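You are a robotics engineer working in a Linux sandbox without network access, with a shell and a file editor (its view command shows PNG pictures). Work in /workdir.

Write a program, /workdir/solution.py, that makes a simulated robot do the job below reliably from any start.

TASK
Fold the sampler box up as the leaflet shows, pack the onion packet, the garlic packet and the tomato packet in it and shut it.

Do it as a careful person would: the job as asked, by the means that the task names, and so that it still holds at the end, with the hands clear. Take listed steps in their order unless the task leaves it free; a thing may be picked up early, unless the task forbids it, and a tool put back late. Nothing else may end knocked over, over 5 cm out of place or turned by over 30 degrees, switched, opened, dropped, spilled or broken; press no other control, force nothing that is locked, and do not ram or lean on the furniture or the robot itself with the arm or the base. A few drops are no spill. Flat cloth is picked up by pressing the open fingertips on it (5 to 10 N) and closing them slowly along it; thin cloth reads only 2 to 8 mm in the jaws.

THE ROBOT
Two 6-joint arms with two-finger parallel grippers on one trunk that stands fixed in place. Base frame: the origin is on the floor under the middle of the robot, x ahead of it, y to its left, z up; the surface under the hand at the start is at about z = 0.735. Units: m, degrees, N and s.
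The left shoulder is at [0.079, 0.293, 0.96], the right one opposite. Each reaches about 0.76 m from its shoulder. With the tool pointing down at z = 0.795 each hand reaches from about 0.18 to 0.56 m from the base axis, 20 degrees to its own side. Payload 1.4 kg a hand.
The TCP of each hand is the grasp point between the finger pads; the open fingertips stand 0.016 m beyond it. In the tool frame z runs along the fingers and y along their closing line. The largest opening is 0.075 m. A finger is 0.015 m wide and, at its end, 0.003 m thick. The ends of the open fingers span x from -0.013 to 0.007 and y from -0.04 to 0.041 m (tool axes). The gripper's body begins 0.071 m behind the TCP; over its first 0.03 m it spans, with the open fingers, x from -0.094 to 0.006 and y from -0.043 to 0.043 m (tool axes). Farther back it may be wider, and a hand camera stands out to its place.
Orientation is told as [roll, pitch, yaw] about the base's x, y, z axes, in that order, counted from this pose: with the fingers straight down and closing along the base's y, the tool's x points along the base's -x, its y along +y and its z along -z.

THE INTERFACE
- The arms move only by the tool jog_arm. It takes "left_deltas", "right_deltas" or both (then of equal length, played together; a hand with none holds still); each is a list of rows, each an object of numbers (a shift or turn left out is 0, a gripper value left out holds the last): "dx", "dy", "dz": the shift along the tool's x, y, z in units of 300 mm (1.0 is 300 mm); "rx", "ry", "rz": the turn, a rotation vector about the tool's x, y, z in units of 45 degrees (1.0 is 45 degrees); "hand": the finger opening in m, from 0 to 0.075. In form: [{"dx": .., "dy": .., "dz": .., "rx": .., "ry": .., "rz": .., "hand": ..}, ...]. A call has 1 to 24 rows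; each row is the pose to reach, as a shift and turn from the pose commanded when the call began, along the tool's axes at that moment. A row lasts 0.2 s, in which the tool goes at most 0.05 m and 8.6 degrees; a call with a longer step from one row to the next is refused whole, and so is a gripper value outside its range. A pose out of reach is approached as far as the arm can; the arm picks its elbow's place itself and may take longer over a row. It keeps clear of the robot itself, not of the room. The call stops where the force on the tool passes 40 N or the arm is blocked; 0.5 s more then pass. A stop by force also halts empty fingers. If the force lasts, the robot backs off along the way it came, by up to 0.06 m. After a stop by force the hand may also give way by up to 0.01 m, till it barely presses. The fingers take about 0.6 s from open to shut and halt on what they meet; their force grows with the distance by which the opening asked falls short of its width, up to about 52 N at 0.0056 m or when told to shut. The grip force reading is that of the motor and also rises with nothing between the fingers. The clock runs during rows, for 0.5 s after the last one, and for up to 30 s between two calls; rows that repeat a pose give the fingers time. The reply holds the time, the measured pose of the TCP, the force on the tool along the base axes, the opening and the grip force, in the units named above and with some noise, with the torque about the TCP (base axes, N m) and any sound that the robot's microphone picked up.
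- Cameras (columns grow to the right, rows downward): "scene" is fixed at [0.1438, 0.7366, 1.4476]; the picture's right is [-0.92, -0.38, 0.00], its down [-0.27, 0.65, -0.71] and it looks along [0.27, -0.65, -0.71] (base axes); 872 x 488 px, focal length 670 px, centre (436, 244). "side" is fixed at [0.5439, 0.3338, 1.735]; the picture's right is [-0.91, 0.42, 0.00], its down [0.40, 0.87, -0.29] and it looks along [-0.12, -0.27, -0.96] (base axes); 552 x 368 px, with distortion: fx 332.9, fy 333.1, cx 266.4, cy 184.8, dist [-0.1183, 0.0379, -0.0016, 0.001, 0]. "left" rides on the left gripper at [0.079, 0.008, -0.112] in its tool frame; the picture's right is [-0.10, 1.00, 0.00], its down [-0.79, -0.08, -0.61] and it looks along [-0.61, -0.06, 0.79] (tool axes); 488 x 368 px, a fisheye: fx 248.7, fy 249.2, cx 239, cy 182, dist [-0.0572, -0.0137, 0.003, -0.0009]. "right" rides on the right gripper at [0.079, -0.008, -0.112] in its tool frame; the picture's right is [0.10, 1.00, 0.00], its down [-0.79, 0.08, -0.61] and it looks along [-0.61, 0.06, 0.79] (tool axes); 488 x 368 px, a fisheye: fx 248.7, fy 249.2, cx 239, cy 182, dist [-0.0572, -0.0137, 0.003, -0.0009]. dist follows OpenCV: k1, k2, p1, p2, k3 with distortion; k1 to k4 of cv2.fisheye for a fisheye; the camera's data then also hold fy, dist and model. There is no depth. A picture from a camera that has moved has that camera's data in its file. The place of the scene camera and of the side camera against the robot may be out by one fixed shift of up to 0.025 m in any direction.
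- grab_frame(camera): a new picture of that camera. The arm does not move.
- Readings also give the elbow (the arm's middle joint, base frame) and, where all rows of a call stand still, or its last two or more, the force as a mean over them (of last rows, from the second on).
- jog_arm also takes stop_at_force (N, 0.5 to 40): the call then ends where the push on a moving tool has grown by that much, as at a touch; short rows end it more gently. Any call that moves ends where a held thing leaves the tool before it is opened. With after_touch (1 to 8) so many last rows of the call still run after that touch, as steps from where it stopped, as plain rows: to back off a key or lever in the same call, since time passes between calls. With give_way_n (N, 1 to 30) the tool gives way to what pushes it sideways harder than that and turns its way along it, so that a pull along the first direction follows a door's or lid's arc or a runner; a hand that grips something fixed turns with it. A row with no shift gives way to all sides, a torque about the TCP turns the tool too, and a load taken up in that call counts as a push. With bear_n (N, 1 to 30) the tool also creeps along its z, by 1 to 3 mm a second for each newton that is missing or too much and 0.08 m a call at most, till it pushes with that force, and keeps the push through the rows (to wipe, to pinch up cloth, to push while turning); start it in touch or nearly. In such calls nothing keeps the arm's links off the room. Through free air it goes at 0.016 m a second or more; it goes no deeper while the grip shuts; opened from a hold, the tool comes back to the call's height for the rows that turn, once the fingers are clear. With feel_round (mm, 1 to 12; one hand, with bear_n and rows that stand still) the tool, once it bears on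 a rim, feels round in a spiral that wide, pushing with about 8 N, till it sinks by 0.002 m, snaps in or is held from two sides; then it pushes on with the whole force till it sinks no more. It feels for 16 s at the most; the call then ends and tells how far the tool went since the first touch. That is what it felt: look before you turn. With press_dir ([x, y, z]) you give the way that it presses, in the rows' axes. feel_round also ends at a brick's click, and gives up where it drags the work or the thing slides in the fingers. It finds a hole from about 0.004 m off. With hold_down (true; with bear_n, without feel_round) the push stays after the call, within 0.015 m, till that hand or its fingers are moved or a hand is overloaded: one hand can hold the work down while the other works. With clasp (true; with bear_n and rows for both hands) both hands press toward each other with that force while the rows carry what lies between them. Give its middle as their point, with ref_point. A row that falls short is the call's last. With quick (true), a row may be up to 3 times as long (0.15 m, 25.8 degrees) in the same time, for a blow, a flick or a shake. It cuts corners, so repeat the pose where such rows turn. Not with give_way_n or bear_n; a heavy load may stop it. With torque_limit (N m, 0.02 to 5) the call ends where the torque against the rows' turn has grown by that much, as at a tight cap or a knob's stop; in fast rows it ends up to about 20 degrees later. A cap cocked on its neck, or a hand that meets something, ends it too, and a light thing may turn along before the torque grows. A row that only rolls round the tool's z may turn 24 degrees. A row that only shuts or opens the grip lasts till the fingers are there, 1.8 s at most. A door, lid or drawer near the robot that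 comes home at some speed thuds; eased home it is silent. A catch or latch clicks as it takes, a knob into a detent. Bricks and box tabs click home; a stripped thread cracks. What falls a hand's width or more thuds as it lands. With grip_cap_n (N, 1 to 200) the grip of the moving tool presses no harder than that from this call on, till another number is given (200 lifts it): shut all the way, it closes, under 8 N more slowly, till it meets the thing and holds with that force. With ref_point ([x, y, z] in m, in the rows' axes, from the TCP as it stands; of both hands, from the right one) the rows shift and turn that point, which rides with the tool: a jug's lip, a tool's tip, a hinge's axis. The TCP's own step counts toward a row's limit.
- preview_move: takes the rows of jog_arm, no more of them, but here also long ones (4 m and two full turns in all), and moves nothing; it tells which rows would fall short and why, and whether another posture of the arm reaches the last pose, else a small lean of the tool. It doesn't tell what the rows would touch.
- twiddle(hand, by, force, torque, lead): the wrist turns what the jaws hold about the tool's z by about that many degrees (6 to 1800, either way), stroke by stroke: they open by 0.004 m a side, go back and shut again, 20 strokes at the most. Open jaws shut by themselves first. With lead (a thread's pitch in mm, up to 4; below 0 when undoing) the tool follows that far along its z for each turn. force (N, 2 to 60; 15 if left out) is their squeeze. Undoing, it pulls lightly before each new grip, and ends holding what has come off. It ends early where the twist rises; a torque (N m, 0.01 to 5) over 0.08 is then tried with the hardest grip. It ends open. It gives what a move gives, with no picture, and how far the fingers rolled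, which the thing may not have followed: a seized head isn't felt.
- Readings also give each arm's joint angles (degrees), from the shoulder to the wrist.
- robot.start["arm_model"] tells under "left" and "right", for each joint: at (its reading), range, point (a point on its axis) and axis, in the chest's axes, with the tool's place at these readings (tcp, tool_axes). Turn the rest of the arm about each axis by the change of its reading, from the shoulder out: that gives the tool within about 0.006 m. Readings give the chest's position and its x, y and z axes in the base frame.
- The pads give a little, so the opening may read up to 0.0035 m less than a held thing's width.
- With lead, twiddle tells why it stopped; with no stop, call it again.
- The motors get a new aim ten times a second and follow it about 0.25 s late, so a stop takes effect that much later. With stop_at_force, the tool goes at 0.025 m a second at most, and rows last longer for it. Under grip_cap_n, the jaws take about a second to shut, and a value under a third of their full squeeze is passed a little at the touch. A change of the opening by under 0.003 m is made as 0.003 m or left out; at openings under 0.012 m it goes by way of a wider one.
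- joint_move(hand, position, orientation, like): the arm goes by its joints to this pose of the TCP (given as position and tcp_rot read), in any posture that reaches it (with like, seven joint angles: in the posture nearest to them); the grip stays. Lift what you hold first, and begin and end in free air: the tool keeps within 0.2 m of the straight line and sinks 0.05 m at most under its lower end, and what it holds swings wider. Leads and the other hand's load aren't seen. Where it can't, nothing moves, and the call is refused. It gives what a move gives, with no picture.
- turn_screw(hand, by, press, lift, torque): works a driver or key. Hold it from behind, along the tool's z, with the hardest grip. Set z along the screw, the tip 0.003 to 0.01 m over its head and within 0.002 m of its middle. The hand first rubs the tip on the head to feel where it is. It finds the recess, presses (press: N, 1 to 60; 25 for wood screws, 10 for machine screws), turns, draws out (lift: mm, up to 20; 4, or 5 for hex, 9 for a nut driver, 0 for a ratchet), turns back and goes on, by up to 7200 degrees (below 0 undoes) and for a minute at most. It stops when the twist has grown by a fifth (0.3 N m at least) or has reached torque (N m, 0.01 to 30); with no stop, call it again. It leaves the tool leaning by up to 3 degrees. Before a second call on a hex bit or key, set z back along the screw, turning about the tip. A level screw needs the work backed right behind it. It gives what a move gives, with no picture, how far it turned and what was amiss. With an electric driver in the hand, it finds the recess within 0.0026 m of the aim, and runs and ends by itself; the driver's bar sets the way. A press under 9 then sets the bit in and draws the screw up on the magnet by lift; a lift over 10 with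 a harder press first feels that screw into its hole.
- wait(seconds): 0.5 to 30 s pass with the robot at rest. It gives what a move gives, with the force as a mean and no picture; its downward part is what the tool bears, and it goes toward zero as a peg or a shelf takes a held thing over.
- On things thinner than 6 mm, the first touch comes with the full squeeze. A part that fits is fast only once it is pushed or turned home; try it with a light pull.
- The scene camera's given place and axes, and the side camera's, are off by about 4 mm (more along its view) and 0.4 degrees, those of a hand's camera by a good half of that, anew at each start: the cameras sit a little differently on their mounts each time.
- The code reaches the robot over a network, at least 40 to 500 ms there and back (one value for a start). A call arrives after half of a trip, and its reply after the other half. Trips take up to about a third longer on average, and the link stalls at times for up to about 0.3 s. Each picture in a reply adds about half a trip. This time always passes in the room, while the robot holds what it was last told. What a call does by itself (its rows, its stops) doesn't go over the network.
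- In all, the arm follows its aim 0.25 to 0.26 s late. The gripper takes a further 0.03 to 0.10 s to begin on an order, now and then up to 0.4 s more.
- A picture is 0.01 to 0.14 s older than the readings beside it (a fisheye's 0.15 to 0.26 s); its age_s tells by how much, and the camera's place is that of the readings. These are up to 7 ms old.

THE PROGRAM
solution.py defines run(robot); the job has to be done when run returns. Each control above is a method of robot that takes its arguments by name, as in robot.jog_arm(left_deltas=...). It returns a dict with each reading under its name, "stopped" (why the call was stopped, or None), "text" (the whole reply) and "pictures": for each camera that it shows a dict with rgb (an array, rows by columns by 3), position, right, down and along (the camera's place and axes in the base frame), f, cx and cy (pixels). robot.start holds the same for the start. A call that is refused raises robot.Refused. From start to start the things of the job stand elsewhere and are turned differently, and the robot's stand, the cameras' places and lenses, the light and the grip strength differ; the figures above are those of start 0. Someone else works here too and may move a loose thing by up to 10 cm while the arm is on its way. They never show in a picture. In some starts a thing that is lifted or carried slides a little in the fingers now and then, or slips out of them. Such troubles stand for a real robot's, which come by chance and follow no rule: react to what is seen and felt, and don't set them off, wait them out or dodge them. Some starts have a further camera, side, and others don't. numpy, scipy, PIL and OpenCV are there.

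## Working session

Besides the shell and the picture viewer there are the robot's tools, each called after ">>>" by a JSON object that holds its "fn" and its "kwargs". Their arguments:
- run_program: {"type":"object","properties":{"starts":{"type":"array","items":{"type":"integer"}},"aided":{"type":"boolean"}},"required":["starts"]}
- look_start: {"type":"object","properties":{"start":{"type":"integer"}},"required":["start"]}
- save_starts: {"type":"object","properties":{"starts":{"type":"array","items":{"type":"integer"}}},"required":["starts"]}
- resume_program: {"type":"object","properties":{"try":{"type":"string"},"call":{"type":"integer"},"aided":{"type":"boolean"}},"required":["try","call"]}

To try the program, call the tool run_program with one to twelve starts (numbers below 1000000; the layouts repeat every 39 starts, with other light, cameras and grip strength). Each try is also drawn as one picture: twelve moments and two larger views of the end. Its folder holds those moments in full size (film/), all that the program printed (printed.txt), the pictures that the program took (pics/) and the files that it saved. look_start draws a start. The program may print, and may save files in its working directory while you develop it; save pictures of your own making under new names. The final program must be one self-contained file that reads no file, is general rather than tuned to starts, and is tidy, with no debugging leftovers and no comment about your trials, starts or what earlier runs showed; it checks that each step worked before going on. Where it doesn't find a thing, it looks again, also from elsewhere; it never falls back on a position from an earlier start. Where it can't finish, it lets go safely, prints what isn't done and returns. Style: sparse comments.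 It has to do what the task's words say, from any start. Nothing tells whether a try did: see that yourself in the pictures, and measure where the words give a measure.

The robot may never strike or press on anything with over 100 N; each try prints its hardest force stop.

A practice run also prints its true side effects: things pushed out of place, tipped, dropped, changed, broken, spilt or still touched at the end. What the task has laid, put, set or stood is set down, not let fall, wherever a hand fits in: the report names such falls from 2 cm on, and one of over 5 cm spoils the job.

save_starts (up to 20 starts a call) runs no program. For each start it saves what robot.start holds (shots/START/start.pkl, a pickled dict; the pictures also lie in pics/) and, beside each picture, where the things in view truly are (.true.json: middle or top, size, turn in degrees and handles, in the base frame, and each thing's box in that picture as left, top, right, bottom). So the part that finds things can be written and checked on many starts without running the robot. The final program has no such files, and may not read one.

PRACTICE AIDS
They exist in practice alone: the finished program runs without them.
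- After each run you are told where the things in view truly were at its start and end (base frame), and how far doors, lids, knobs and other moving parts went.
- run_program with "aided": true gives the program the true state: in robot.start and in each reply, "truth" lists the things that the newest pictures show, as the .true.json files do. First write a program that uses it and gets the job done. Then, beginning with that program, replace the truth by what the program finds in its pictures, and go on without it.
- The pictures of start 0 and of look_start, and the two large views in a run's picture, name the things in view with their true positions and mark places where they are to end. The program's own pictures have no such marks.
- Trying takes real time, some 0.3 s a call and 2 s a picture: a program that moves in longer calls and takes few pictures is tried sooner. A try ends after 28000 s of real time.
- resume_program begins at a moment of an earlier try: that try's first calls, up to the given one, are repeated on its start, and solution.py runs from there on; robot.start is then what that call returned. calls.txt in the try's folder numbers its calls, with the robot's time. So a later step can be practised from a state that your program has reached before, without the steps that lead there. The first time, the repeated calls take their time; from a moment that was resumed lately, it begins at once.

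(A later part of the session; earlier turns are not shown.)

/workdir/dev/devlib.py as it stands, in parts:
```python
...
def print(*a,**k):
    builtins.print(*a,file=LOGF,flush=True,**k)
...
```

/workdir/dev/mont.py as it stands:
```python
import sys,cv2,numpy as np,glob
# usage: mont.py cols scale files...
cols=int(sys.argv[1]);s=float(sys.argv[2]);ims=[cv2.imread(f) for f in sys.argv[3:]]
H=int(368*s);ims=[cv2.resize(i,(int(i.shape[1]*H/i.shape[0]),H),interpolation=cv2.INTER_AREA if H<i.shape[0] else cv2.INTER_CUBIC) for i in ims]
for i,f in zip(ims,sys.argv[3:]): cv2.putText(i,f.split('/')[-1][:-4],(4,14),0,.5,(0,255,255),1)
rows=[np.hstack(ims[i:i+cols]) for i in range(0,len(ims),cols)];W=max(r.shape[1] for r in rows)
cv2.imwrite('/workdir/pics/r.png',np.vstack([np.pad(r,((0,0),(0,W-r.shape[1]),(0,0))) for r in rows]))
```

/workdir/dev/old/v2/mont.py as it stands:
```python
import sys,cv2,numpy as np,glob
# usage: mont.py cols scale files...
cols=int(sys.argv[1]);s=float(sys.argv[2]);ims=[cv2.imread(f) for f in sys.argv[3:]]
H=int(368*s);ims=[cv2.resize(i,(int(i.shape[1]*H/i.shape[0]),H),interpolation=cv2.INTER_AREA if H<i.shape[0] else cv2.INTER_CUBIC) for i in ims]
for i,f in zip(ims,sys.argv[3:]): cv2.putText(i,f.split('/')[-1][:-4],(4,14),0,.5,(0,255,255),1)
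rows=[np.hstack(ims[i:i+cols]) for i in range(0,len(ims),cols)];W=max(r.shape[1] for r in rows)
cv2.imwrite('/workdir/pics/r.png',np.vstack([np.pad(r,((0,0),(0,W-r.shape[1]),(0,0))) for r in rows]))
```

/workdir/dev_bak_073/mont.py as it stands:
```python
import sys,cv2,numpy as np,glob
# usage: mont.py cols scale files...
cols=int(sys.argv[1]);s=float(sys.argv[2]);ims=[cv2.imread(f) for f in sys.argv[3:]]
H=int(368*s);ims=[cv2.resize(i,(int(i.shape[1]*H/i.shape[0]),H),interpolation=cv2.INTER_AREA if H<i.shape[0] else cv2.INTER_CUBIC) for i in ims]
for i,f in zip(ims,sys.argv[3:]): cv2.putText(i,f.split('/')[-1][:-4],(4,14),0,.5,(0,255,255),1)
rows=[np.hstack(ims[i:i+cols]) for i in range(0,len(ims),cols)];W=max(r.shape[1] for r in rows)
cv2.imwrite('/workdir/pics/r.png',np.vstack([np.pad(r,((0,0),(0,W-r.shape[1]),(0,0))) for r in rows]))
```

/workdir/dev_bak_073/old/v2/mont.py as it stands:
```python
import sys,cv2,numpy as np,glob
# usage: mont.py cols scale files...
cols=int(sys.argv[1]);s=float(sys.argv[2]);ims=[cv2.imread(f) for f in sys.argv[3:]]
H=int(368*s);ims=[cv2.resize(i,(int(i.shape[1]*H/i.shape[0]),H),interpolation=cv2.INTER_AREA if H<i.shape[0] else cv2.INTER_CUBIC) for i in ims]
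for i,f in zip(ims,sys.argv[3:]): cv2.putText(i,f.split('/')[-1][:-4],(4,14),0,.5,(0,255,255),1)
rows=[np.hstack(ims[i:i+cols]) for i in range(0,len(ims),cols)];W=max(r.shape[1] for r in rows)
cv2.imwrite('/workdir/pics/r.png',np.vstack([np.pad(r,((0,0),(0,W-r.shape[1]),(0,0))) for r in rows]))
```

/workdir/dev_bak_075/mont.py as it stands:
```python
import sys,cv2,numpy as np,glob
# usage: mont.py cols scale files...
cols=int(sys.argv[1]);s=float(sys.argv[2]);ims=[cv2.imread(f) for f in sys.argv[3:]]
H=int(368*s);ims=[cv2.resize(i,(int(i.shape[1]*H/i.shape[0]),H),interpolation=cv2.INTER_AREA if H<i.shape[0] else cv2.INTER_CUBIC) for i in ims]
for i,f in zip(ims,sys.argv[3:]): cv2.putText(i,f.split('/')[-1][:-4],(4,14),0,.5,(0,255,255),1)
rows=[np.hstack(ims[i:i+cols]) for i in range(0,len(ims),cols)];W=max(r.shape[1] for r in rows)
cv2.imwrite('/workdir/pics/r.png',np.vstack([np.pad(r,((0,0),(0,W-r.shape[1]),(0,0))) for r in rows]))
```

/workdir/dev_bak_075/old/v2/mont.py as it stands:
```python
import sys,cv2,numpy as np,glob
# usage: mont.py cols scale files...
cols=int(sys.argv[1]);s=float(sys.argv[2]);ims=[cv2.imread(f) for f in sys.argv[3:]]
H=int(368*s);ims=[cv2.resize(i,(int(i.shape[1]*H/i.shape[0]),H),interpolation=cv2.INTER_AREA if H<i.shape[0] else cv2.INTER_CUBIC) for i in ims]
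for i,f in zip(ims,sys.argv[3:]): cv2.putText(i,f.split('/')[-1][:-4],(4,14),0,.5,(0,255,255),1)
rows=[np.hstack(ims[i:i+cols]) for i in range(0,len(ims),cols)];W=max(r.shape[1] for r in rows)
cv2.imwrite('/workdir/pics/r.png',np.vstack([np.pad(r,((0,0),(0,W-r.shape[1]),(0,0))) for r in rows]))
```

```bash
cd /workdir/dev; cat e_plan.py
```

```text
# ---------------------------------------------------------------- choosing strokes and places

def other(hand):
    return HANDS[1 - HANDS.index(hand)]


HOLD_AXES = [(0.0, leaning(np.eye(4), yaw)) for yaw in range(0, 360, 45)]
HOLD_AXES += [((lean / 75) ** 2, rot(EZ, way) @ leaning(np.eye(4), yaw, lean))
              for lean in (18, 35) for way in range(0, 360, 45) for yaw in range(0, 360, 45)]


class Holds:
    """Poses at which the second hand may pin the card down with a force, or else stand in the way of the box."""

    def __init__(self, poses, costs, down):
        self.poses, self.costs, self.down = np.array(poses), np.array(costs), down
        self.off = 0.012 * (EZ if down else -EY)

    def cleared(self, states):
        flat, hand = [n for n in NAMES if all(abs(b.angles.get(m, 0)) < 4 for b in states for m in lineage(n))], balls(self.poses, 0)
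        clear = np.min([off_card(box, hand[..., :3], HAND[:, 3], flat + ([] if self.down else STANDING)) for box in states], 0)
        tips = carry(self.poses, TIP)
        keep = (clear > 0.003) & ((np.min([PANELS[n].outside(tips) for n in flat], 0) < -0.008) | (not self.down))
        return Holds(self.poses[keep], (self.costs + np.maximum(1 - clear / 0.02, 0) ** 2 / 3)[keep], self.down)

    def beside(self, hold, way):
        """What the second hand does at a Way of the first: it stays, or touches the Way's (point, direction, force)."""
        if way.aid is None:
            return Way(hold, 0, -self.down * EZ - way.force * [0.4, 0.4, 0])
        point, direction, force = way.aid
        return Way(touching(hold[:3, :3], point + EX * carry(hold, TIP)[0], direction), 0, force)


def pins(xs, ys, down):
    R = np.array([R for _, R in HOLD_AXES])
    return Holds(np.concatenate([standing(R, mm(x, y, 3) + TABLE * EZ) for x in xs for y in ys]),
                 [cost for cost, _ in HOLD_AXES] * len(xs) * len(ys), down)


def backstops():
    poses, costs = [], []
    for x, yaw, lean, side in itertools.product((-25, 0, 25), range(0, 360, 45), (6, 14), (-24, -12, 0, 12, 24)):
        R = leaning(np.eye(4), yaw, -lean, side)
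        P = carry(touching(R, np.zeros(3), EY), skin(0))
        if P[P[:, 2] < 0.056, 1].max() < 0.009 and P[(P[:, 2] > 0.015) & (P[:, 2] < 0.025), 1].max() > -0.0025:
            poses.append(touching(rot(EX, 10) @ R, mm(x, -72.5, 36) + TABLE * EZ, EY))
            costs.append((side / 60) ** 2 + abs(x) / 200)
    return Holds(poses, costs, 0)


def crowding(between):
    return np.where(between > 0.009, np.maximum(1 - between / 0.06, 0) ** 2 + 50 * np.maximum(0.02 - between, 0), np.inf)


class Task:
    """Strokes that would each do one step, and the ways in which the other hand may hold the box meanwhile.
    `outward` is a direction that had better not point away from the arm; with `persist` a stroke goes on when the
    card slides between the fingers."""

    def __init__(self, touch, strokes, holds=None, hands=HANDS, outward=(0, 0, 0), persist=False):
        self.name, self.hands, self.outward, self.persist, self.strokes, costs, keys = touch[0], hands, outward, persist, [], [], []
        for cost, legs in strokes:
            ways = [way for leg in legs for way in leg]
            clear = min(hand_off_card(w.box, w.T, w.jaw, touch=touch) for w in ways[1::2])
            if clear > 0.002:
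                self.strokes.append(legs)
                costs.append(cost + 0.6 * max(1 - clear / 0.012, 0) ** 2)
                work = [way for leg in legs[2:-1] for way in leg]
                far = max(work, key=lambda w: gap(ways[1].T, w.T)[1] / 300 + gap(ways[1].T, w.T)[0])
                keys.append([ways[0].free(0.045 * EZ), ways[-1].free(0.035 * EZ), ways[1], work[len(work) // 4],
                             work[len(work) // 2], far, max(work, key=lambda w: np.linalg.norm(w.force))])
        self.costs, self.rated, self.pairs = np.array(costs), {}, {}
        self.T, self.wrench = (np.array([[getattr(w, k) for w in ways] for ways in keys]) for k in ('T', 'wrench'))
        if keys:
            self.jaws = np.array([min(w.jaw + 0.025, keys[0][2].jaw) for w in keys[0]])
            aided = [w for w in ways if w.aid]
            self.aided = aided and [max(aided, key=lambda w: w.aid[0][2]), max(aided, key=lambda w: np.linalg.norm(w.aid[2]))]
            self.holds = holds and holds.cleared([w.box for w in keys[0][2:6]])

    def pair_costs(self, i):
        """What each hold costs beside one stroke, by the distance between the two hands."""
        if i not in self.pairs:
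            between = apart(balls(self.holds.poses, 0), balls(self.T[i], self.jaws).reshape(-1, 4))
            self.pairs[i] = self.holds.costs + crowding(between)
        return self.pairs[i]

    def options(self, crew, place, limit=2.5):
        """For the box at a place: (cost, hand, stroke's number, hold) for the best few strokes, cheapest first."""
        G, found = planar(place), []
        for hand in self.hands if self.strokes else ():
            arm, T = crew.arms[hand], G @ self.T
            near = np.flatnonzero(posture(arm, T)[1].min(1) > 4)
            if not len(near):
                continue
            wrench = (self.wrench[near].reshape(-1, 3) @ G[:3, :3].T).reshape(len(near), -1, 6)
            costs, spheres = exerting(arm, T[near], wrench, self.jaws)
            costs = costs.max(1) + self.costs[near] + crew.table.hindrance(T[near], spheres[:, :, 0], self.jaws)
            radial = (T[near, 2, :3, 3] - arm.points[0]) * [2.5, 2.5, 0]
            costs += np.maximum(radial @ G[:3, :3] @ self.outward, 0) * (radial ** 2).sum(1)
            ranks = [k for k in np.argsort(costs)[:12 if self.persist else 6] if costs[k] < limit]
            helper, holds = crew.arms[other(hand)], self.holds
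            if not holds:
                parked = limb(helper, crew.parks[helper.name], 0.075)[1]
                found += [(costs[k], hand, near[k], None) for k in ranks if apart(spheres[k], parked).min() > 0.02]
            elif ranks and len(holds.poses):
                H = G @ holds.poses
                spare = np.minimum(posture(helper, H)[1], posture(helper, shifted(H, 0.06 * EZ))[1])
                reach = np.where(spare > 4, np.maximum(1 - spare / 25, 0) ** 2, np.inf)
                for k in ranks:
                    rough = reach + self.pair_costs(near[k])
                    few = np.r_[np.argsort(rough)[:12], np.argsort(rough)[12:84:2]]
                    few = few[rough[few] + costs[k] < min([limit] + [f[0] + 0.3 for f in found])]
                    if not len(few):
                        continue
                    effort, pinning = exerting(helper, H[few], np.r_[-1.15 * holds.down * EZ, 0, 0, 0], 0)
                    between = apart(pinning, np.swapaxes(spheres[k], 0, 1).reshape(2, -1, 4)).min(1)
                    between = np.minimum(between, apart(limb(helper, shifted(H[few], 0.06 * EZ), 0)[1], spheres[k, :2, 0].reshape(-1, 4)))
                    for way in self.aided:
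                        more, aiding = exerting(helper, G @ [holds.beside(holds.poses[j], way).T for j in few], np.r_[G[:3, :3] @ way.aid[2], 0, 0, 0], 0)
                        effort, between = np.maximum(effort, more), np.minimum(between, apart(aiding[:, 0], spheres[k, :, 0].reshape(-1, 4)))
                    total = costs[k] + effort + holds.costs[few] + crowding(between)
                    total += crew.table.hindrance(H[few, None], pinning[:, :1], 0)
                    found += [(total[j], hand, near[k], holds.poses[few[j]]) for j in np.argsort(total)[:2] if total[j] < limit]
        return sorted(found, key=lambda f: f[0])

    def cost(self, crew, place):
        key = tuple(np.round(place, 3))
        if key not in self.rated:
            self.rated[key] = min([f[0] for f in self.options(crew, place)], default=9.0)
        return self.rated[key]


class Packing(Task):
    """Laying a packet in the box, which has to stand clear of the hand that fetches it at the pose `take`."""

    def __init__(self, strokes, hand, packet, take):
        super().__init__(['floor', 'left side', 'right side'], strokes, hands=[hand])
        self.take, self.fetching = take, shifted(packet @ take, np.outer([0, 0.04, 0.08], EZ))

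    def options(self, crew, place, limit=2.5):
        spheres = limb(crew.arms[self.hands[0]], self.fetching, 0.075)[1]
        clear = arm_off_card(Box.lying(*place, crew.box.angles), self.fetching, 0.075, spheres).min() > 0.015
        return super().options(crew, place, limit) if clear else []


def nip_task(box, name, top):
    box, touch = box.home, [name, PANELS[name].parent]
    if name == 'inner wall':
        box, touch = box.bent({'wall top': 0, name: box.slope(name) - box.angles['front wall']}), touch + ['front wall']
    if box.angles[name] < 4.5:
        return Task(touch, nips(break_crease, box.bent({name: 0}), name), outward=0.6 * PANELS[name].out)
    milder = nips(fold_over, box, name, 130, 0.42) if 'side' in name and box.angles[name] < 62 else []
    return Task(touch, nips(fold_over, box, name, top) + [(cost + 0.6, legs) for cost, legs in milder], outward=0.25 * PANELS[name].out)


def ear_task(box, name, top):
    rest, radius, strokes = box.angles[name], 1000 * PANELS[name].depth - 11, []
    if rest < 30:
        for end, a, b, flip in itertools.product((148, 125, 90) if 'back' in name else (125, 90), (-10, 20), (-10, 12, 30), (1, -1)):
            cost = (a / 70) ** 2 + (b / 80) ** 2 + abs(a - b) / 200 + max(125 - end, 0) / 60
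            strokes.append((cost, twist_ear(box.home, name, radius, (a, b), flip, end)))
    else:
        strokes = [((lean / 45) ** 2, push_ear(box.home, name, rot(EZ, way) @ leaning(np.eye(4), yaw, lean), top))
                   for lean, way in [(0, 0)] + [(18, way) for way in range(0, 360, 90)] for yaw in range(0, 360, 45)]
    return Task([name], strokes, pins((-60, 0, 60), (-140, -95, -35, 35, 95, 150, 215), 14))


def lift_task(box):
    strokes = [((tilt / 60) ** 2 + abs(spot) / 300 + (100 - upright) / 80, lift_front(box.home, spot, tilt, flip, upright))
               for spot, tilt, flip, upright in itertools.product((-40, 0, 40), (-25, 0, 25), (1, -1), (85, 100))]
    return Task(['inner wall', 'wall top'], strokes, pins((-45, 0, 45), (-15, 12), 20))


def roll_task(box):
    spots, sides, ears = ((0,), range(-24, 25, 8), ['left front ear', 'right front ear']) if hanging(box) else ((-15, 0, 15), (-15, 0, 15), [])
    strokes = [((side / 45) ** 2 + abs(spot) / 300, roll_front(box.home, spot, side, yaw)) for spot in spots for side in sides for yaw in (0, 180)]
    return Task([*FRONT, 'floor', *ears], strokes, pins((-68, -55, -30, 0, 30, 55, 68), (15, 40), 18), persist=True)


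def click_task(box):
    return Task(FRONT, [((lean / 40) ** 2 + (side / 40) ** 2 + abs(x) / 300, press(box.home, leaning(np.eye(4), yaw, lean, side), mm(x, -64.5, 50), 25))
                        for x, yaw, lean, side in itertools.product((-30, 0, 30), (90, 270), (0, 15, -15), (0, 15, -15))])


def back_task(box):
    holds = pins((-55, -20, 20, 55), (-15, 10, 35), 16)
    if box.slope('lid') > 12:
        return Task(['lid', 'lid flap'], [((lean / 80) ** 2 + (side / 40) ** 2 + abs(x) / 300, push_back(box.home, leaning(np.eye(4), yaw, lean, side), x))
                                          for x, yaw, lean, side in itertools.product((-30, 0, 30), (0, 180, 225, 270, 315), (18, 32), (0, 15, -15))], holds)
    strokes = [((75 - top) / 100 + (top + b - a) / 400, lift_lid(box.home, side + ' lid wing', top, (a, top + b), flip))
               for top, side, a, b, flip in itertools.product((75, 54), SIDES, (-25, -5, 15), (-45, -30, -15), (1, -1)) if top + b > a]
    return Task(['left lid wing', 'right lid wing'], strokes, holds)


def pack_tasks(crew, packet, slot, stacked):
    """For each good grip on a packet, the task of laying it in the box. A packet taken askew turns to fit the jaws."""
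    grips, tasks = [], []
    for (hand, arm), yaw, tilt in itertools.product(crew.arms.items(), (90, 270), (0, 14, -14, 28, -28, 40, -40, 48, -48)):
        skews = np.array(list(itertools.product((0, 12, -12, 24, -24), (0, 8, -8))))
        takes = np.array([taking(yaw, tilt, *skew) for skew in skews])
        T = np.stack([shifted(packet @ takes, z * EZ) for z in (0, 0.08)], 1)
        costs, spheres = exerting(arm, T, np.zeros(6), 0.075)
        costs = costs.max(1) + (tilt / 50) ** 2 + ((skews / [30, 12]) ** 2).sum(1)
        clear = (spheres[:, 0, 0, 9:19] @ [0, 0, 1, -1]).min(1) > packet[2, 3] + 0.008
        costs[~clear | (crew.table.overhead(spheres[:, 0, 0]) < 0)] = np.inf
        grips.append((costs.min(), hand, yaw, tilt, takes[costs.argmin()]))
    for cost, hand, yaw, tilt, take in sorted(grips, key=lambda grip: grip[0]):
        if cost < 4 and sum(task.hands == [hand] for task in tasks) < 4:
            strokes = [(min(cost, 1) / 2, lay_packet(crew.box.home, taking(yaw, tilt), turn, slot, stacked)) for turn in (0, 180)]
            task = Packing(strokes, hand, packet, take)
            tasks += [task] if task.strokes else []
    return tasks


def shut_task(box):
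    strokes = [((side / 40) ** 2 + abs(x) / 300, shut_lid(box.home, x, side, yaw))
               for x, yaw, side in itertools.product((-25, 0, 25), (0, 180), (0, 14, -14, 28, -28))]
    return Task(['lid', 'lid flap', 'back wall'], strokes, backstops(), persist=True)


def handles(box):
    return [side for side in SIDES if box.angles[side + ' side'] > 55]


def slide_task(box, route):
    """Lead the box along a row of places by a raised side; until there is one, drag it under a fingertip."""
    G, strokes = inv(planar(box.place)), []
    for side in handles(box):
        name = side + ' side'
        boxes = [Box(G @ Box.lying(*place).T, {**box.angles, name: max(86, box.angles[name])}) for place in route]
        for y, tilt, flip in itertools.product((-25, 0, 25), (-25, 0, 25), (1, -1)):
            ways = [Way(grasp(b, name, (SIDES[side] * 129, y), tilt, flip), box=b) for b in boxes]
            strokes.append(((tilt / 70) ** 2 + abs(y) / 300, leading(ways, (0.044, 0.04), 25, speed=0.05, turn=20)))
    if strokes:
        return Task(['left side', 'right side'], strokes)
    shifts = (route - route[0])[::2] * [1, 1, 0] @ G[:3, :3].T
    strokes = [(cost + np.hypot(x, y) / 300, drag(box.home, R, mm(x, y, 3), shifts))
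               for x, y in ((0, 0), (-60, 0), (60, 0), (0, -95), (0, 95), (0, 170)) for cost, R in HOLD_AXES[:72:3]]
    return Task(['floor', 'front wall', 'back wall', 'lid'], strokes)


PLACES = np.mgrid[0.31:0.54:0.035, -0.1:0.37:0.045, -180:180:18].reshape(3, -1).T
SHIFTS = np.mgrid[-0.12:0.13:0.03, -0.15:0.16:0.03, 0:1].reshape(3, -1).T


def shift_to(place, targets):
    step = targets - place
    step[..., 2] = wrap(step[..., 2])
    return step


def route_to(table, box, target):
    """Places along which the box gets to a target without meeting anything, or None."""
    share, step = np.linspace(0, 1, 33)[:, None], shift_to(box.place, target)
    bows = np.array([(x, y, turn * step[2]) for x in (0, -0.035, 0.035) for y in (0, 0.04, 0.09, 0.14) for turn in (0, -0.2, 0.2)])
    routes = box.place + share * step + np.sin(np.pi * share) * bows[:, None]
    room = table.clearance(box, routes)
    wanted = np.minimum(0.035, np.minimum(room[0, 0] + 0.1 * share[:, 0], room[0, -1] + 0.1 * share[::-1, 0]))
    lack = np.maximum(wanted - room, 0).max(1)
    best = (lack * 12 + np.hypot(bows[:, 0], bows[:, 1]) + 0.01 * (bows[:, 2] != 0)).argmin()
    return routes[best, ::4] if lack[best] < 0.014 else None


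def stations(crew, tasks, limit):
    """Other places for the box at which one of the tasks costs less than the limit, the best for all of them first."""
    places = PLACES if handles(crew.box) else crew.box.place + SHIFTS
    places = places[crew.table.clearance(crew.box, places) > 0.022]
    step = shift_to(crew.box.place, places)
    effort, found = np.hypot(step[:, 0], step[:, 1]) + (step[:, 2] / 130) ** 2, []
    for i in np.argsort(effort):
        while found and found[0][0] - 0.45 * len(tasks) < effort[i]:
            yield places[heapq.heappop(found)[1]]
        if 0.015 < effort[i] < 4 * (limit - 0.5):
            costs = np.array([task.cost(crew, places[i]) for task in tasks])
            best = costs.argmin()
            if costs[best] < limit:
                nearby = [tasks[best].cost(crew, places[i] + [0.008 * x, 0.008 * y, x * y]) for x, y in ((1, 0), (-1, 1), (-1, -1))]
                costs[best] = max(costs[best], min(max(nearby), costs[best] + 0.6) - 0.15)
            costs += crew.ill_luck(places[i]) / 4
            if costs.min() < limit:
                heapq.heappush(found, (effort[i] + np.minimum(costs, 1.4).sum() + max(costs.min() - 0.7, 0) * 2, i))
    yield from (places[i] for _, i in sorted(found))
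```

```bash
cd /workdir/dev; cat f_crew.py
```

```text
# ---------------------------------------------------------------- getting about

VIEWS = ((0, 0.2, (0, 0)), (70, 0.13, (5, 15)), (-70, 0.13, (5, -15)), (0, 0.11, (20, 0)))


def facing(arm, point):
    """Axes over a point with y toward the arm's foot and z up."""
    y = unit(np.r_[arm.points[0, :2] - point[:2], 0])
    return pose(np.column_stack([np.cross(y, EZ), y, EZ]), point)


class Crew:
    """Both hands at the table: where things are, and how the arms get about between them."""

    def __init__(self, robot):
        self.rig = Rig(robot)
        self.arms = self.rig.arms
        self.box = self.table = self.laden = None
        self.packets, self.packed, self.extra, self.setbacks = {}, {}, {}, []
        self.parks = {h: pose(rot(EZ, s * 5) @ DOWN, (0.3, s * 0.33, TABLE + 0.24)) for h, s in zip(HANDS, (1, -1))}

    def room_for(self, hand, T, jaw):
        """Clearances of an arm in free air: from the table, its joints' limits, tall things and the card, and that of its load."""
        spare, spheres = limb(self.arms[hand], T, jaw)
        rooms = [(spheres[..., 9:, :] @ [0, 0, 1, -1]).min(-1) - TABLE - 0.03, (spare - 3) / 800]
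        if self.table:
            rooms.append(self.table.overhead(spheres))
        if self.box:
            rooms.append(arm_off_card(self.box, T, jaw, spheres) - 0.008)
        if hand == self.laden:
            rooms.append(off_card(self.box, carry(T, TIP[None]), 0.06))
        return np.stack(rooms, -1)

    def stops(self, hand, start, end):
        """Joint angles at which an arm may halt: the two ends, its park, and each end lifted, swung out and drawn in."""
        arm = self.arms[hand]
        park = posture(arm, self.parks[hand])[0] - arm.offset
        stops = [start, end, park]
        for q in (start, end):
            lifted, spare, _ = posture(arm, shifted(arm.fk(q), 0.07 * EZ))
            stops += [lifted] * int(spare > 3) + [q + np.radians([swing, -14, 0, 6, 0, 0]) for swing in (0, -25)] + [np.r_[q[0], park[1:4], q[4:]]]
        return np.array(stops[:2] + [np.clip(q, arm.limits[:, 0] + 0.08, arm.limits[:, 1] - 0.08) for q in stops[2:]])

    def route(self, stops, jaws, barred):
        """The shortest clear row of stops for both arms."""
        @lru_cache(maxsize=None)
        def leg(k, i, j):
            arm = self.arms[HANDS[k]]
            T = arm.fk(np.linspace(stops[k][i], stops[k][j], 20) + arm.offset)
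            room = self.room_for(HANDS[k], T, jaws[k])
            return limb(arm, T, jaws[k])[1], (room > np.minimum(0, np.minimum(room[0] * (i < 2), room[-1] * (j < 2))) - 0.002).all()
        left, right = (np.abs(s[:, None] - s).max(-1) for s in stops)
        left, right = left[:, None, :, None], right[None, :, None, :]
        length = np.maximum(left, right) + 0.2 * (left + right)
        least = min(0.03, *(apart(leg(0, i, i)[0][0], leg(1, i, i)[0][0]) for i in (0, 1))) - 0.003
        queue, done = [(0, 0, [(0, 0)], True)], set()
        while queue:
            _, cost, route, checked = heapq.heappop(queue)
            here = route[-1]
            if here in done:
                continue
            if not checked:
                (A, free_a), (B, free_b) = (leg(k, route[-2][k], here[k]) for k in (0, 1))
                between = apart(A, B)
                if free_a and free_b and between.min() > least and route[-2:] not in barred:
                    cost += 30 * np.maximum(0.07 - between, 0).mean()
                    heapq.heappush(queue, (cost + length[here][1, 1], cost, route, True))
            elif here == (1, 1):
                return route
            else:
                done.add(here)
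                for node, step in np.ndenumerate(length[here] + cost + 0.1):
                    heapq.heappush(queue, (step + length[node][1, 1], step, route + [node], False))
        raise Trouble('no clear way for the arms')

    def travel(self, **goals):
        """Bring hands to Ways in free air, round each other and over the card."""
        arms, barred = list(self.arms.values()), []
        if self.box and any(hand_off_card(self.box, way.T, way.jaw) < -0.001 for way in goals.values()):
            raise Trouble('the box is in the way')
        ends = [arm.reaching(goals[h].T, posture(arm, goals[h].T)[0]) if h in goals else arm.q_goal for h, arm in self.arms.items()]
        grips = [goals[h].grip if h in goals and h != self.laden else arm.jaw for h, arm in self.arms.items()]
        stops = [self.stops(arm.name, arm.q_goal, end) for arm, end in zip(arms, ends)]

        def along(route, k, shares):
            return [stops[k][a[k]] + (stops[k][b[k]] - stops[k][a[k]]) * s for a, b in zip(route, route[1:]) for s in shares(a, b)]

        def allowed(route):
            shares = np.linspace(0, 1, 24 // (len(route) - 1) + 1)[1:]
            return self.rig.allowed(**{arm.name: [Way(arm.fk(q + arm.offset)) for q in along(route, k, lambda a, b: shares)] for k, arm in enumerate(arms)})

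        def eased(a, b):
            span = max(np.abs((stops[k][b[k]] - stops[k][a[k]]) * [14, 14, 11, 8.5, 8.5, 8.5]).max() for k in (0, 1))
            s = np.linspace(0, 1, int(span) + 3)[1:]
            return s + 0.6 * s * (1 - s) * (2 * s - 1)
        while True:
            route = self.route(stops, [max(arm.opening, grip) for arm, grip in zip(arms, grips)], barred)
            if allowed(route):
                break
            if len(barred) > 7:
                raise Trouble('no clear way for the arms')
            end = next((n for n in range(2, len(route)) if not allowed(route[:n])), len(route))
            barred.append(route[end - 2:end])
        for arm in arms:
            arm.lag = LAG.copy()
        self.rig.follow({arm.name: [(q, grips[k], np.zeros(6)) for q in along(route, k, eased)] for k, arm in enumerate(arms)})

    def park(self):
        self.travel(**{h: Way(self.parks[h], 0.075) for h in HANDS})

    def recover(self):
        """Open the hands unless one carries a packet, draw them off whatever they touch, and park them."""
        for h, arm in self.arms.items():
            for step in range(5):
                low = arm.tool[2, 3] < TABLE + 0.13
                with contextlib.suppress(Trouble):
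                    if low and step == 0 and 0.0015 < arm.opening < 0.07 and h != self.laden:
                        self.rig.move(0.08, squeeze=200, **{h: [Way(arm.tool, min(arm.opening + 0.02 + 0.05 * (arm.opening > 0.014), 0.075))] * 2})
                    elif low and step:
                        way = Way(arm.tool, arm.jaw)
                        self.rig.move(0.08, **{h: [way.back(0.04) if self.rig.allowed(**{h: [way.back(0.04)]}) else way.free(0.03 * EZ)]})
        for _ in range(3):
            with contextlib.suppress(Trouble):
                self.park()
                break
        for h, arm in self.arms.items():
            if not arm.synced or gap(arm.tool, self.parks[h])[0] > 0.05:
                with contextlib.suppress(Trouble):
                    self.rig.jump(h, shifted(self.parks[h], 0.01 * EZ))

    # ------------------------------------------------------------ looking

    def viewpoint(self, hand, point, roll=0, height=0.17, lean=(0, 0), avoid=None):
        """A pose in easy reach from which a hand's camera has the point well in its picture."""
        arm = self.arms[hand]
        frame = facing(arm, point)
        options = []
        for back, out, rise in itertools.product(np.arange(0, 0.4, 0.02), (0, 12, 24), (0, 0.05)):
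            R = leaning(frame, 90 + roll, lean[0] + out, lean[1])
            options.append((back + out / 300 + 2 * rise, pose(R, point + (height + rise) * EZ + (back + 0.3 * height - 0.03) * frame[:3, 1])))
        T = np.array([T for _, T in options])
        spare, spheres = limb(arm, T, 0.075)
        room = self.room_for(hand, T, 0.075).min(-1)
        score = np.minimum(spare, 12) / 20 - [c for c, _ in options] + 10 * np.minimum(room - 0.01, 0) - (room < 0)
        if avoid is not None:
            score += 20 * np.minimum(apart(spheres, avoid) - 0.07, 0)
        return Way(T[score.argmax()], 0.075)

    def gaze(self, point, hands=HANDS, **how):
        """Pictures of a point from the hands, which go where they see it; the nearer hand has the first choice."""
        goals, avoid = {h: Way(self.parks[h], 0.075) for h in HANDS}, None
        for h in sorted(hands, key=lambda h: np.linalg.norm(self.arms[h].points[0] - point)):
            if len(hands) == 1:
                avoid = limb(self.arms[other(h)], self.parks[other(h)], 0.075)[1]
            view = self.viewpoint(h, point, avoid=avoid, **how)
            spheres = limb(self.arms[h], view.T, 0.075)[1]
            if avoid is None or apart(spheres, avoid) > 0.06:
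                goals[h], avoid = view, spheres
        try:
            self.travel(**goals)
        except Trouble:
            self.recover()
        return [self.rig.picture(h) for h in hands]

    def survey(self):
        """Find the blank, and take from views of it how the arms and cameras truly stand."""
        rig, arms = self.rig, list(self.arms.values())
        for h, arm in self.arms.items():
            rig.jump(h, shifted(arm.tool, 0.01 * EZ))
        near = [rig.picture(h) for h in HANDS]
        self.park()
        for _ in range(3):
            fixed, cams = [[rig.picture(c)] for c in rig.cameras], []
            self.box = locate(near + [shots[0] for shots in fixed], Box.lying(0.4, 0.1, 0), range(-180, 180, 6), 0.6)
            for h in HANDS:
                for roll, height, lean in VIEWS:
                    cams += self.gaze(carry(self.box.T, mm(0, 50, 0)), [h], roll=roll, height=height, lean=lean)
                for c, shots in zip(rig.cameras, fixed):
                    shots.append(rig.picture(c))
            cams = [max(shots, key=lambda cam: support([cam], self.box)[1] * (1.3 if cam is shots[0] else 1)) for shots in fixed] + cams
            self.box = fit(cams, self.box, reaches=(24, 16, 10, 6, 4, 3, 2, 2), sway=(0.0015, 0.005), arms=arms)
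            if min(agreement(cams[-4:], self.box), agreement(cams[-8:-4], self.box)) > 0.6:
                break
            for arm in arms:
                arm.offset, arm.seat = np.zeros(6), np.eye(4)
            self.park()
            near = [rig.picture(h) for h in HANDS]
        else:
            raise Trouble('the blank is not to be seen')
        rig.places = {c: cam.T for c, cam in zip(rig.cameras, cams)}
        self.packets = {name: find_packet(cams, name, (0.48, -0.15), 0.36, 0.004)[0] for name in PACKETS}
        self.packets = {name: self.seek(name) for name in PACKETS}
        self.table = map_table(cams, self.box, self.packets.values())

    def seek(self, name):
        """Where a packet lies: looked for where it was, then all over the table from several places."""
        spots = [self.packets[name][:3, 3], self.box.T[:3, 3], *(np.array([0.45, y, TABLE]) for y in (-0.3, -0.1, 0.1, 0.3))]
        for spot, roll in zip(spots * 2, [0] * len(spots) + [60] * len(spots)):
            cams = self.gaze(spot, ['left' if spot[1] > 0.05 else 'right'], roll=roll)
            packet, score = find_packet(cams, name, spot, 0.16)
            if score > 0.45:
                if self.table is None or self.table.at(self.table.tray, packet[:3, 3]):
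                    return packet
                return find_packet(cams, name, packet[:3, 3], 0.03, height=TABLE + 0.002)[0]
        raise Trouble('the %s packet is not to be seen' % name)

    def track(self, name):
        """Find a packet, and note how far along the box it lies or else where it is on the table."""
        packet = self.packets[name] = self.seek(name)
        x, y, _ = carry(inv(self.box.T), packet[:3, 3])
        if abs(x) < 0.082 and abs(y - 0.003) < 0.042:
            self.packed[name] = 1000 * x
            del self.packets[name]
        elif self.box.cast(packet[:3, 3] + EZ, packet[None, :3, 3]).min() == np.inf:
            self.table.add(tray_under([packet]))

    def mind_packets(self):
        """Bring the map up to date with the packets that lie outside the box."""
        if self.packets:
            cams = self.gaze(np.mean([packet[:3, 3] for packet in self.packets.values()], 0), ['right'])
        for name, known in list(self.packets.items()):
            packet, score = find_packet(cams, name, known[:3, 3], 0.03)
            if score < 0.35 or gap(packet, known)[0] > 0.015:
                self.track(name)

    def measure(self, spans):
        """Find the box anew, with the creases that may have moved within their spans."""
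        cams, height = [self.rig.picture(c) for c in HANDS], max(0.17, self.box.cloud()[:, 2].max() - TABLE + 0.075)
        for roll in (0, 50, -50):
            cams += self.gaze(self.box.cloud(list(spans) or ['floor']).mean(0) * [1, 1, 0] + TABLE * EZ, roll=roll, height=height)
            cams += [self.rig.picture(c) for c in self.rig.cameras]
            share, box = read_box(cams, self.box, spans)
            if share < 0.75:
                moved = locate(cams[-2 - len(self.rig.cameras):], box, box.place[2] + np.arange(-42, 43, 6), 0.18 + abs(roll) / 300)
                share, box = max((share, box), read_box(cams, moved, spans), key=lambda found: found[0])
            if share > 0.6:
                self.box = box
                return
            cams = []
        raise Trouble('the box is not to be made out')

    # ------------------------------------------------------------ running strokes

    def ill_luck(self, place):
        """How often the present step has failed with the box at or near a place."""
        return sum(np.exp(-np.sum((shift_to(failed, place) / [0.06, 0.06, 25]) ** 2)) for failed in self.setbacks)

    def approach(self, task):
        """Bring the hands over the start of the best stroke, and aim it by a last look."""
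        trusted = False
        for _ in range(8):
            G, options = planar(self.box.place), task.options(self, self.box.place, 4)
            if not options:
                break
            _, hand, i, hold = options[int(self.ill_luck(self.box.place) + 0.5) % len(options)]
            helper = Way(self.parks[other(hand)], 0.075) if hold is None else Way(shifted(G @ hold, 0.06 * EZ))
            try:
                self.travel(**{hand: task.strokes[i][0][0].moved(G).free(0.045 * EZ), other(hand): helper})
            except Trouble:
                self.setbacks.append(self.box.place)
                self.recover()
                continue
            share, box = read_box([self.rig.picture(c) for c in (hand, 'scene')], self.box, {})
            if share < 0.6 and not trusted:
                self.measure({})
                trusted = gap(G, planar(self.box.place))[0] < 0.01
                continue
            self.box = box
            distance, angle = gap(G, planar(box.place))
            if distance + angle / 300 > 0.02:
                continue
            G, paths = planar(box.place), []
            for leg in task.strokes[i]:
                paths.append({hand: [way.moved(G) for way in leg]})
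                if hold is not None:
                    paths[-1][other(hand)] = [task.holds.beside(hold, way).moved(G) for way in leg]
            whole = {h: [way for path in paths for way in path[h]] for h in paths[0]}
            if self.rig.allowed(**{h: [ways[0].free(0.012 * EZ), *ways[::len(ways) // 22 + 1], ways[-1].free(0.035 * EZ)] for h, ways in whole.items()}):
                return hand, task.strokes[i], paths
            self.setbacks.append(self.box.place)
        raise Trouble('no way to get at the %s' % task.name)

    def perform(self, task):
        hand, legs, paths = self.approach(task)
        off = self.box.T[:3, :3] @ task.holds.off if task.holds else 0
        self.rig.move(**legs[0].options, **{h: [ways[0] if h == hand else ways[0].free(off)] for h, ways in paths[0].items()})
        for h, (way,) in paths[0].items():
            self.arms[h].learn()
            if h != hand:
                self.rig.move(0.08, **{h: [way.but(force=0.2 * way.force, speed=0.015), way]})
        for leg, path in zip(legs[1:], paths[1:]):
            if not (leg.unless and leg.unless(self.rig, self.arms[hand])):
                self.run(hand, leg, path, task.persist)
        self.rig.move(0.12, **{h: [ways[-1].free(z * EZ) for z in ((0.015, 0.035) if h == hand else (0, 0.06))] for h, ways in paths[-1].items()})
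        if not self.arms[hand].synced:
            self.recover()

    def run(self, hand, leg, path, persist):
        pushes = {hand: -EZ, **({other(hand): unit(path[other(hand)][-1].force)} if leg[-1].aid else {})}
        self.extra = {h: self.extra.get(h, 0) * bool(leg.firm) for h in pushes}

        def follow(first, retries=3 * persist):
            more = {h: self.extra[h] * pushes[h] if h in pushes else 0 for h in path}
            try:
                self.rig.move(**{'speed': 0.06, **leg.options}, **{h: [w.but(force=w.force + more[h]) for w in ways[first:]] for h, ways in path.items()})
            except Trouble as trouble:
                if not retries or 'left the tool' not in str(trouble):
                    raise
                follow(max(first, np.argmin([gap(way.T, self.arms[hand].tool)[0] for way in path[hand]])), retries - 1)
        follow(0)
        for _ in range(4 if leg.firm else 0):
            short = {h: (carry(path[h][-1].T, path[h][-1].at) - carry(self.arms[h].tool, path[h][-1].at)) @ pushes[h] for h in pushes}
            extra = {h: np.clip(self.extra[h] + 190 * short[h], -max(path[h][-1].force @ pushes[h], 0), leg.firm)
                     for h in pushes if not -0.004 < short[h] < 0.003}
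            if all(abs(extra[h] - self.extra[h]) < 0.3 for h in extra):
                break
            self.extra.update(extra)
            follow(len(leg) - 1)
        if leg.rest:
            self.rig.rest(leg.rest)
        if leg.finds and not leg.finds[0] < self.arms[hand].opening < leg.finds[1]:
            raise Trouble('the %s hand missed its grip' % hand)

    def slide(self, target):
        """Bring the box to a place, or a part of the way there; tells whether there was a way."""
        route = route_to(self.table, self.box, target)
        for count in (9, 7, 5, 3) if route is not None else ():
            task = slide_task(self.box, route[:count])
            if task.options(self, self.box.place):
                self.perform(task)
                self.box = Box.lying(*route[count - 1], self.box.angles)
                self.measure({})
                return count
        return 0

    def prepare(self, tasks):
        """The task that goes best, after the box has been brought to where one goes well."""
        if not tasks:
            raise Trouble('it is out of reach')
        for good in (0.9, 1.3, 1.8, 2.5):
            now = min(task.cost(self, self.box.place) for task in tasks) + self.ill_luck(self.box.place) / 4
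            if now < good:
                break
            for n, place in zip(range(12), stations(self, tasks, min(now - 0.15, 2.4))):
                if n == 0 and good == 0.9:
                    self.mind_packets()
                if self.slide(place):
                    break
            else:
                break
        return min(tasks, key=lambda task: task.cost(self, self.box.place))
```

```bash
cd /workdir/dev; cat devlib.py; cat x2.py; cat pk.py; ls ../runs/089_start39 ../runs/089_start39/pics | head -80
```

```text
import pickle,builtins,time,zlib
SHORT={'left side':'LS','right side':'RS','left back ear':'LB','right back ear':'RB','left front ear':'LF','right front ear':'RF','front wall':'F','wall top':'T','inner wall':'I','back wall':'B','lid':'L','left lid wing':'LW','right lid wing':'RW','lid flap':'P'}
TRUTH={};FRESH=[]
I=lambda v:','.join(str(int(round(x))) for x in v)
def tangles(): return {n:TRUTH['sampler box '+n]['now'] for n in SHORT if 'sampler box '+n in TRUTH}
def tbox():
    t=TRUTH['sampler box'];return Box.lying(*t['centre'][:2],t['yaw'],{**dict.fromkeys(SHORT,0.),**tangles()})
def astr(a): return ' '.join(f'{SHORT[k]}{round(v)}'+'?'*('sampler box '+k not in FRESH) for k,v in a.items() if abs(v)>=1)
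def show(rig,tag,hands=HANDS):
    b=TRUTH.get('sampler box')
    print(tag,astr(tangles()),'|',b and I(list(np.array(b['centre'])*1000)+[b['yaw'],b['tilt']]),*['%s e%s'%(h[0].upper(),I((rig.arms[h].tool-rig.arms[h].goal)[:3,3]*1000)) for h in hands])
LOG=[];CAMS=[];CREW=[]
_init=Crew.__init__
def init(self,robot):
    _init(self,robot);CREW[:]=[self]
Crew.__init__=init
_take=Rig.take
def take(self,reply):
    r=_take(self,reply)
    TRUTH.update({t['name']:t for t in reply.get('truth',[])});FRESH[:]=[t['name'] for t in reply.get('truth',[])]
    LOG.append(dict(r={k:v for k,v in reply.items() if k not in('pictures',)},arms={h:dict(q=a.q,qc=a.q_cmd,qg=a.q_goal,way=a.way,w=a.wrench,tool=a.tool,goal=a.goal,jaw=a.jaw) for h,a in self.arms.items()},box=CREW and CREW[0].box and (CREW[0].box.place.tolist(),{k:float(v) for k,v in CREW[0].box.angles.items()})))
    return r
Rig.take=take
_picture=Rig.picture
def picture(self,camera):
    c=_picture(self,camera)
    CAMS.append(dict(name=camera,T=c.T.copy(),links=c.links,mount=getattr(c,'mount',None),truth=dict(TRUTH),t=self.reply['t']))
    return c
Rig.picture=picture
LOGF=open('log.txt','w')
def print(*a,**k):
    builtins.print(*a,file=LOGF,flush=True,**k)
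def run(robot):
    import traceback
    np.set_printoptions(precision=1,suppress=True,linewidth=200)
    TRUTH.update({t['name']:t for t in robot.start.get('truth',[])})
    try: main(robot)
    except Exception: print(traceback.format_exc()[-900:])
    finally: pickle.dump((dict(robot.start,pictures=None),LOG,CAMS,MEAS),open('log.pkl','wb'))
def resume(robot,live=False):
    crew=Job(robot);d=STATES[min(STATES,key=lambda t:abs(t-robot.start['t']))]
    if TRUTH: TRUTH.update({**d['truth'],**TRUTH})
    crew.rig.reply=robot.start;crew.before=tangles()
    for h,arm in crew.arms.items(): arm.offset,arm.seat=np.array(d[h][0]),np.array(d[h][1])
    crew.rig.places={k:np.array(v) for k,v in d['places'].items()};crew.box=Box.lying(*d['place'],d['angles']);crew.packets={k:np.array(v) for k,v in d['packets'].items()};crew.rig.clicks=d['clicks'];crew.packed=d.get('packed',{})
    tall=np.arange(260)[:,None]>=np.array(d['tall'])[None];crew.table=Table(d['edge'],np.unpackbits(np.frombuffer(zlib.decompress(d['low']),np.uint8)).reshape(260,400)>0,tall)
    for h,arm in crew.arms.items():
        a=d['arms'][h];arm.q_cmd,arm.q_goal,arm.way,arm.wrench=(np.array(a[k]) for k in ('qc','qg','way','w'));arm.cmd=arm.fk(arm.q_cmd);arm.synced=True;arm.jaw=a['jaw'] or (arm.opening>.02)*arm.opening
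    mark(crew,'r')
    return crew
def mark(crew,tag):
    d={h:(a.offset.tolist(),a.seat.tolist()) for h,a in crew.arms.items()};d.update(places={k:v.tolist() for k,v in crew.rig.places.items()},place=crew.box.place.tolist(),angles={k:float(v) for k,v in crew.box.angles.items()})
    t=crew.table;d.update(packets={k:v.tolist() for k,v in crew.packets.items()},clicks=crew.rig.clicks,packed={k:float(v) for k,v in crew.packed.items()},edge=float(t.edge),tall=(260-t.tall.sum(0)).tolist(),low=zlib.compress(np.packbits(t.taken&~t.tall).tobytes()))
    open('state_%s.py'%tag,'w').write('STATE=%r\n'%d);print('mark',tag,'t',crew.rig.reply['t'])
_approach=Crew.approach
def approach(crew,task):
    t0=time.process_time();hand,legs,paths=r=_approach(crew,task);Rb=crew.box.T[:3,:3];T=paths[1][hand][0].T;hold=paths[0].get(other(hand),[None])[0];crew.before=tangles()
    print('>',task.name,hand,'z',I(T[:3,2]@Rb*100),'x',I(T[:3,0]@Rb*100),'hold',hold and I(carry(inv(crew.box.T)@hold.T,TIP)*1000),'err',I(shift_to(tbox().place,crew.box.place)*[1e3,1e3,1]) if TRUTH else '','t',crew.rig.reply['t'],'cpu %.1f'%(time.process_time()-t0))
    return r
Crew.approach=approach
_run=Crew.run;VERBOSE=[0]
def run_leg(crew,hand,leg,path,persist):
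    n=len(LOG)
    try: _run(crew,hand,leg,path,persist)
    finally:
        if VERBOSE[0]>1: [crew.rig.picture(c) for c in (other(hand),'scene')]
        arm,w,Rb=crew.arms[hand],path[hand][-1],crew.box.T[:3,:3];now=tangles()
        snd=[l for e in LOG[n:] for l in e['r']['text'].splitlines() if 'heard' in l]
        snd+=['LEFT' for e in LOG[n:] if persist and 'left the tool' in str(e['r']['stopped'])]
        if VERBOSE[0] or snd: print('   jaw %.1f/%.1f g%.0f'%(arm.opening*1e3,w.jaw*1e3,crew.rig.reply[hand+'_grip_force']),'e',I((carry(arm.tool,w.at)-carry(w.T,w.at))@Rb*1e3),'F',I(arm.force@Rb),'x',I(crew.extra.values()),'lag',round(gap(arm.seen,arm.cmd)[0]*1e3),astr({k:v for k,v in now.items() if abs(v-crew.before.get(k,0))>2}),*snd,*(['aid e',I((carry(crew.arms[other(hand)].tool,TIP)-carry(path[other(hand)][-1].T,TIP))@Rb*1e3),'box',I((tbox().T[:3,3]-crew.box.T[:3,3])@Rb*1e3),TRUTH['sampler box']['tilt']] if leg[-1].aid else []))
Crew.run=run_leg
_slide=Crew.slide
def slide_(crew,target):
    v=VERBOSE[0];VERBOSE[0]=0;r=_slide(crew,target);VERBOSE[0]=v
    if r: print('  slid',r,I(target*[1e3,1e3,1]),'->',I(crew.box.place*[1e3,1e3,1]))
    return r
Crew.slide=slide_

CHEAT=[0];MEAS=[]
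_measure=Job.measure
def measure(crew,spans,*a,**k):
    n=len(CAMS);before=crew.box;t0=time.process_time();_measure(crew,spans,*a,**k);b=crew.box
    MEAS.append(dict(cams=list(range(n,len(CAMS))),place=before.place,angles=before.angles,spans=spans,got=b.angles,truth=dict(TRUTH),t=crew.rig.reply['t']))
    if not TRUTH: return print('  =',' '.join('%s%.0f'%(SHORT[k],b.angles[k]) for k in spans),I(b.place*[1e3,1e3,1]))
    t=tbox();bad={k:v for k,v in t.angles.items() if abs(v-b.angles[k])>6}
    print('  =',' '.join('%s%.0f/%.0f'%(SHORT[k],b.angles[k],t.angles[k]) for k in spans),'| off:',' '.join('%s%.0f/%.0f'%(SHORT[k],b.angles[k],v) for k,v in bad.items() if k not in spans),'|',I(t.place*[1e3,1e3,1]),'err',I(shift_to(t.place,b.place)*[1e3,1e3,1]),'tilt',TRUTH['sampler box']['tilt'],'cpu %.1f'%(time.process_time()-t0))
    if CHEAT[0]: crew.box=b.bent(bad)
Job.measure=measure
_recover=Job.recover
def recover(crew):
    import sys,traceback;e=sys.exc_info()[1]
    if e is not None and not isinstance(e,Trouble): print('BUG',traceback.format_exc()[-700:])
    print('!',str(e).replace('out of reach, approached as far as the arm can','').replace('; the commanded pose is now the measured one','')[:120],astr(tangles()),'t',crew.rig.reply['t']);_recover(crew)
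Job.recover=recover
_read=read_box
def read_box(cams,box,spans):
    r=_read(cams,box,spans)
    if r[0]<.75: print('  share %.2f'%r[0],len(cams),I(r[1].place*[1e3,1e3,1]),TRUTH and I(tbox().place*[1e3,1e3,1]))
    return r
def tpacket(n):
    t=TRUTH[n+' packet'];return pose(rot(EZ,t['yaw']),np.array(t['centre'])-.01*EZ)
_seek=Job.seek
def seek(crew,n):
    r=_seek(crew,n)
    if TRUTH: print('  seen',n,I(carry(inv(crew.box.T),r[:3,3])*1e3),'true',I(carry(inv(tbox().T),tpacket(n)[:3,3])*1e3),round(wrap(TRUTH[n+' packet']['yaw']-tbox().place[2])),TRUTH[n+' packet']['tilt'])
    return r
Job.seek=seek
def chain(crew,first=0,last=99):
    for i,step in list(enumerate(crew.steps()))[first:last]:
        amiss=crew.carry_out(step)
        if amiss: raise amiss
        mark(crew,str(i))
    crew.recover();crew.rig.rest(10);crew.rig.picture('scene');TRUTH and show(crew.rig,'end',[])
def main(robot):
    crew=resume(robot);VERBOSE[0]=2
    for _ in range(2):
        crew.attempt([shut_task(crew.box)], lambda name: {'back wall': (22, 92), 'lid': (-6, 100), 'lid flap': (0, 100)}, {'back wall': 60, 'lid': 56})
        if crew.box.slope('lid')>171: break
    print(astr(tangles()))
import sys,glob,os,pickle
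# pk.py RUN name t... -> files nearest after the times
d=sys.argv[1];C=pickle.load(open(d+'/log.pkl','rb'))[2];fs=[f for f in sorted(glob.glob(d+'/pics/*.png'),key=lambda f:int(os.path.basename(f).split('_')[0])) if not os.path.basename(f).startswith('000_')]
for t in sys.argv[3:]:
    print(min([(abs(c['t']-float(t)),f) for f,c in zip(fs,C) if c['name']==sys.argv[2]])[1])
../runs/089_start39:
calls.txt
film
film.png
log.pkl
log.txt
pics
printed.txt
solution.py
state_r.py

../runs/089_start39/pics:
2063_left.json
2063_left.png
2064_scene.json
2064_scene.png
2069_right.json
2069_right.png
2070_scene.json
2070_scene.png
2073_right.json
2073_right.png
2074_scene.json
2074_scene.png
2076_right.json
2076_right.png
2077_scene.json
2077_scene.png
2079_right.json
2079_right.png
2080_scene.json
2080_scene.png
2082_right.json
2082_right.png
2083_scene.json
2083_scene.png
2088_right.json
2088_right.png
2089_scene.json
2089_scene.png
2094_right.json
2094_right.png
2095_scene.json
2095_scene.png
2098_right.json
2098_right.png
2099_scene.json
2099_scene.png
2101_right.json
2101_right.png
2102_scene.json
2102_scene.png
2104_left.json
2104_left.png
2105_right.json
2105_right.png
2108_left.json
2108_left.png
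2109_right.json
2109_right.png
2112_left.json
2112_left.png
2113_right.json
2113_right.png
2116_left.json
2116_left.png
2117_right.json
2117_right.png
```

```bash
cd /workdir/dev; head -c 9000 ../runs/089_start39/log.txt
```

```text
mark r t 2984.3
> lid left z 0,-34,-94 x -100,0,0 hold 3,-79,31 err -15,6,0 t 2990.1 cpu 0.4
   jaw 75.0/75.0 g0 e -1,1,-1 F 0,0,2 x 0 lag 7 
   jaw 75.0/75.0 g0 e -2,-1,2 F 0,1,6 x 0 lag 13 RB90 B91 L45
   jaw 75.0/75.0 g0 e -3,-2,1 F -5,4,5 x 0 lag 13 RB90 B90 L59 LW87
   jaw 66.3/66.0 g0 e -2,0,-1 F -1,1,-1 x 0,0 lag 8 RB90 B90 L60 LW87 aid e -2,3,1 box 12,-5,0 0
   jaw 66.4/66.0 g0 e -2,-1,-1 F 1,3,-1 x 0,0 lag 15 RB90 B90 L63 LW87 P111 aid e 0,4,2 box 12,-4,0 0
   jaw 66.4/66.0 g1 e -1,-1,-1 F 0,3,-1 x 0,-4 lag 14 RB90 B90 L63 LW87 P103 aid e 3,4,5 box 12,-4,0 0
   jaw 63.6/63.0 g1 e -1,-1,9 F -1,9,16 x 5,-4 lag 42 RB90 B91 L62 LW87? P104 aid e 5,-1,5 box 15,-12,0 0
   jaw 75.0/75.0 g2 e -1,-2,1 F -4,2,10 x 0,0 lag 39 B87 L87 LW88 P44 aid e -3,-3,-5 box 12,-24,0 0
   jaw 74.6/75.0 g0 e 3,-2,2 F 1,0,-4 x 0,0 lag 9 LB88 B64 L56 P56 aid e -3,-3,-5 box 12,-47,0 0
  = B54/52 L48/50 P54/56 | off: LW98/84 | 406,81,18 err -14,13,0 tilt 0 cpu 6.6
! no way to get at the lid LS89 RS90? LB88 RB87 LF90 RF90? F89? T88 I91? B52 L50 LW84 RW91 P56 t 3043.9
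  = B51/52 L50/50 P53/56 | off: LW98/84 | 406,81,18 err -9,3,0 tilt 0 cpu 6.2
LS89 RS89? LB88 RB87 LF90 RF90? F89? T88 I91? B52 L50 LW84 RW91 P56
```

```bash
cd /workdir/dev; P=../runs/089_start39/pics; python3 mont.py 3 1.0 $P/2076_right.png $P/2079_right.png $P/2082_right.png $P/2088_right.png $P/2094_right.png $P/2098_right.png; cp ../pics/r.png ../pics/r1.png; python3 - <<'E'
from PIL import Image
P='/workdir/runs/089_start39/pics/'
ims=[Image.open(P+f'{n}_scene.png') for n in (2077,2080,2083,2089,2095,2099)]
print(ims[0].size)
ims[0].save('/workdir/pics/r2.png')
E
```

```text
(872, 488)
```

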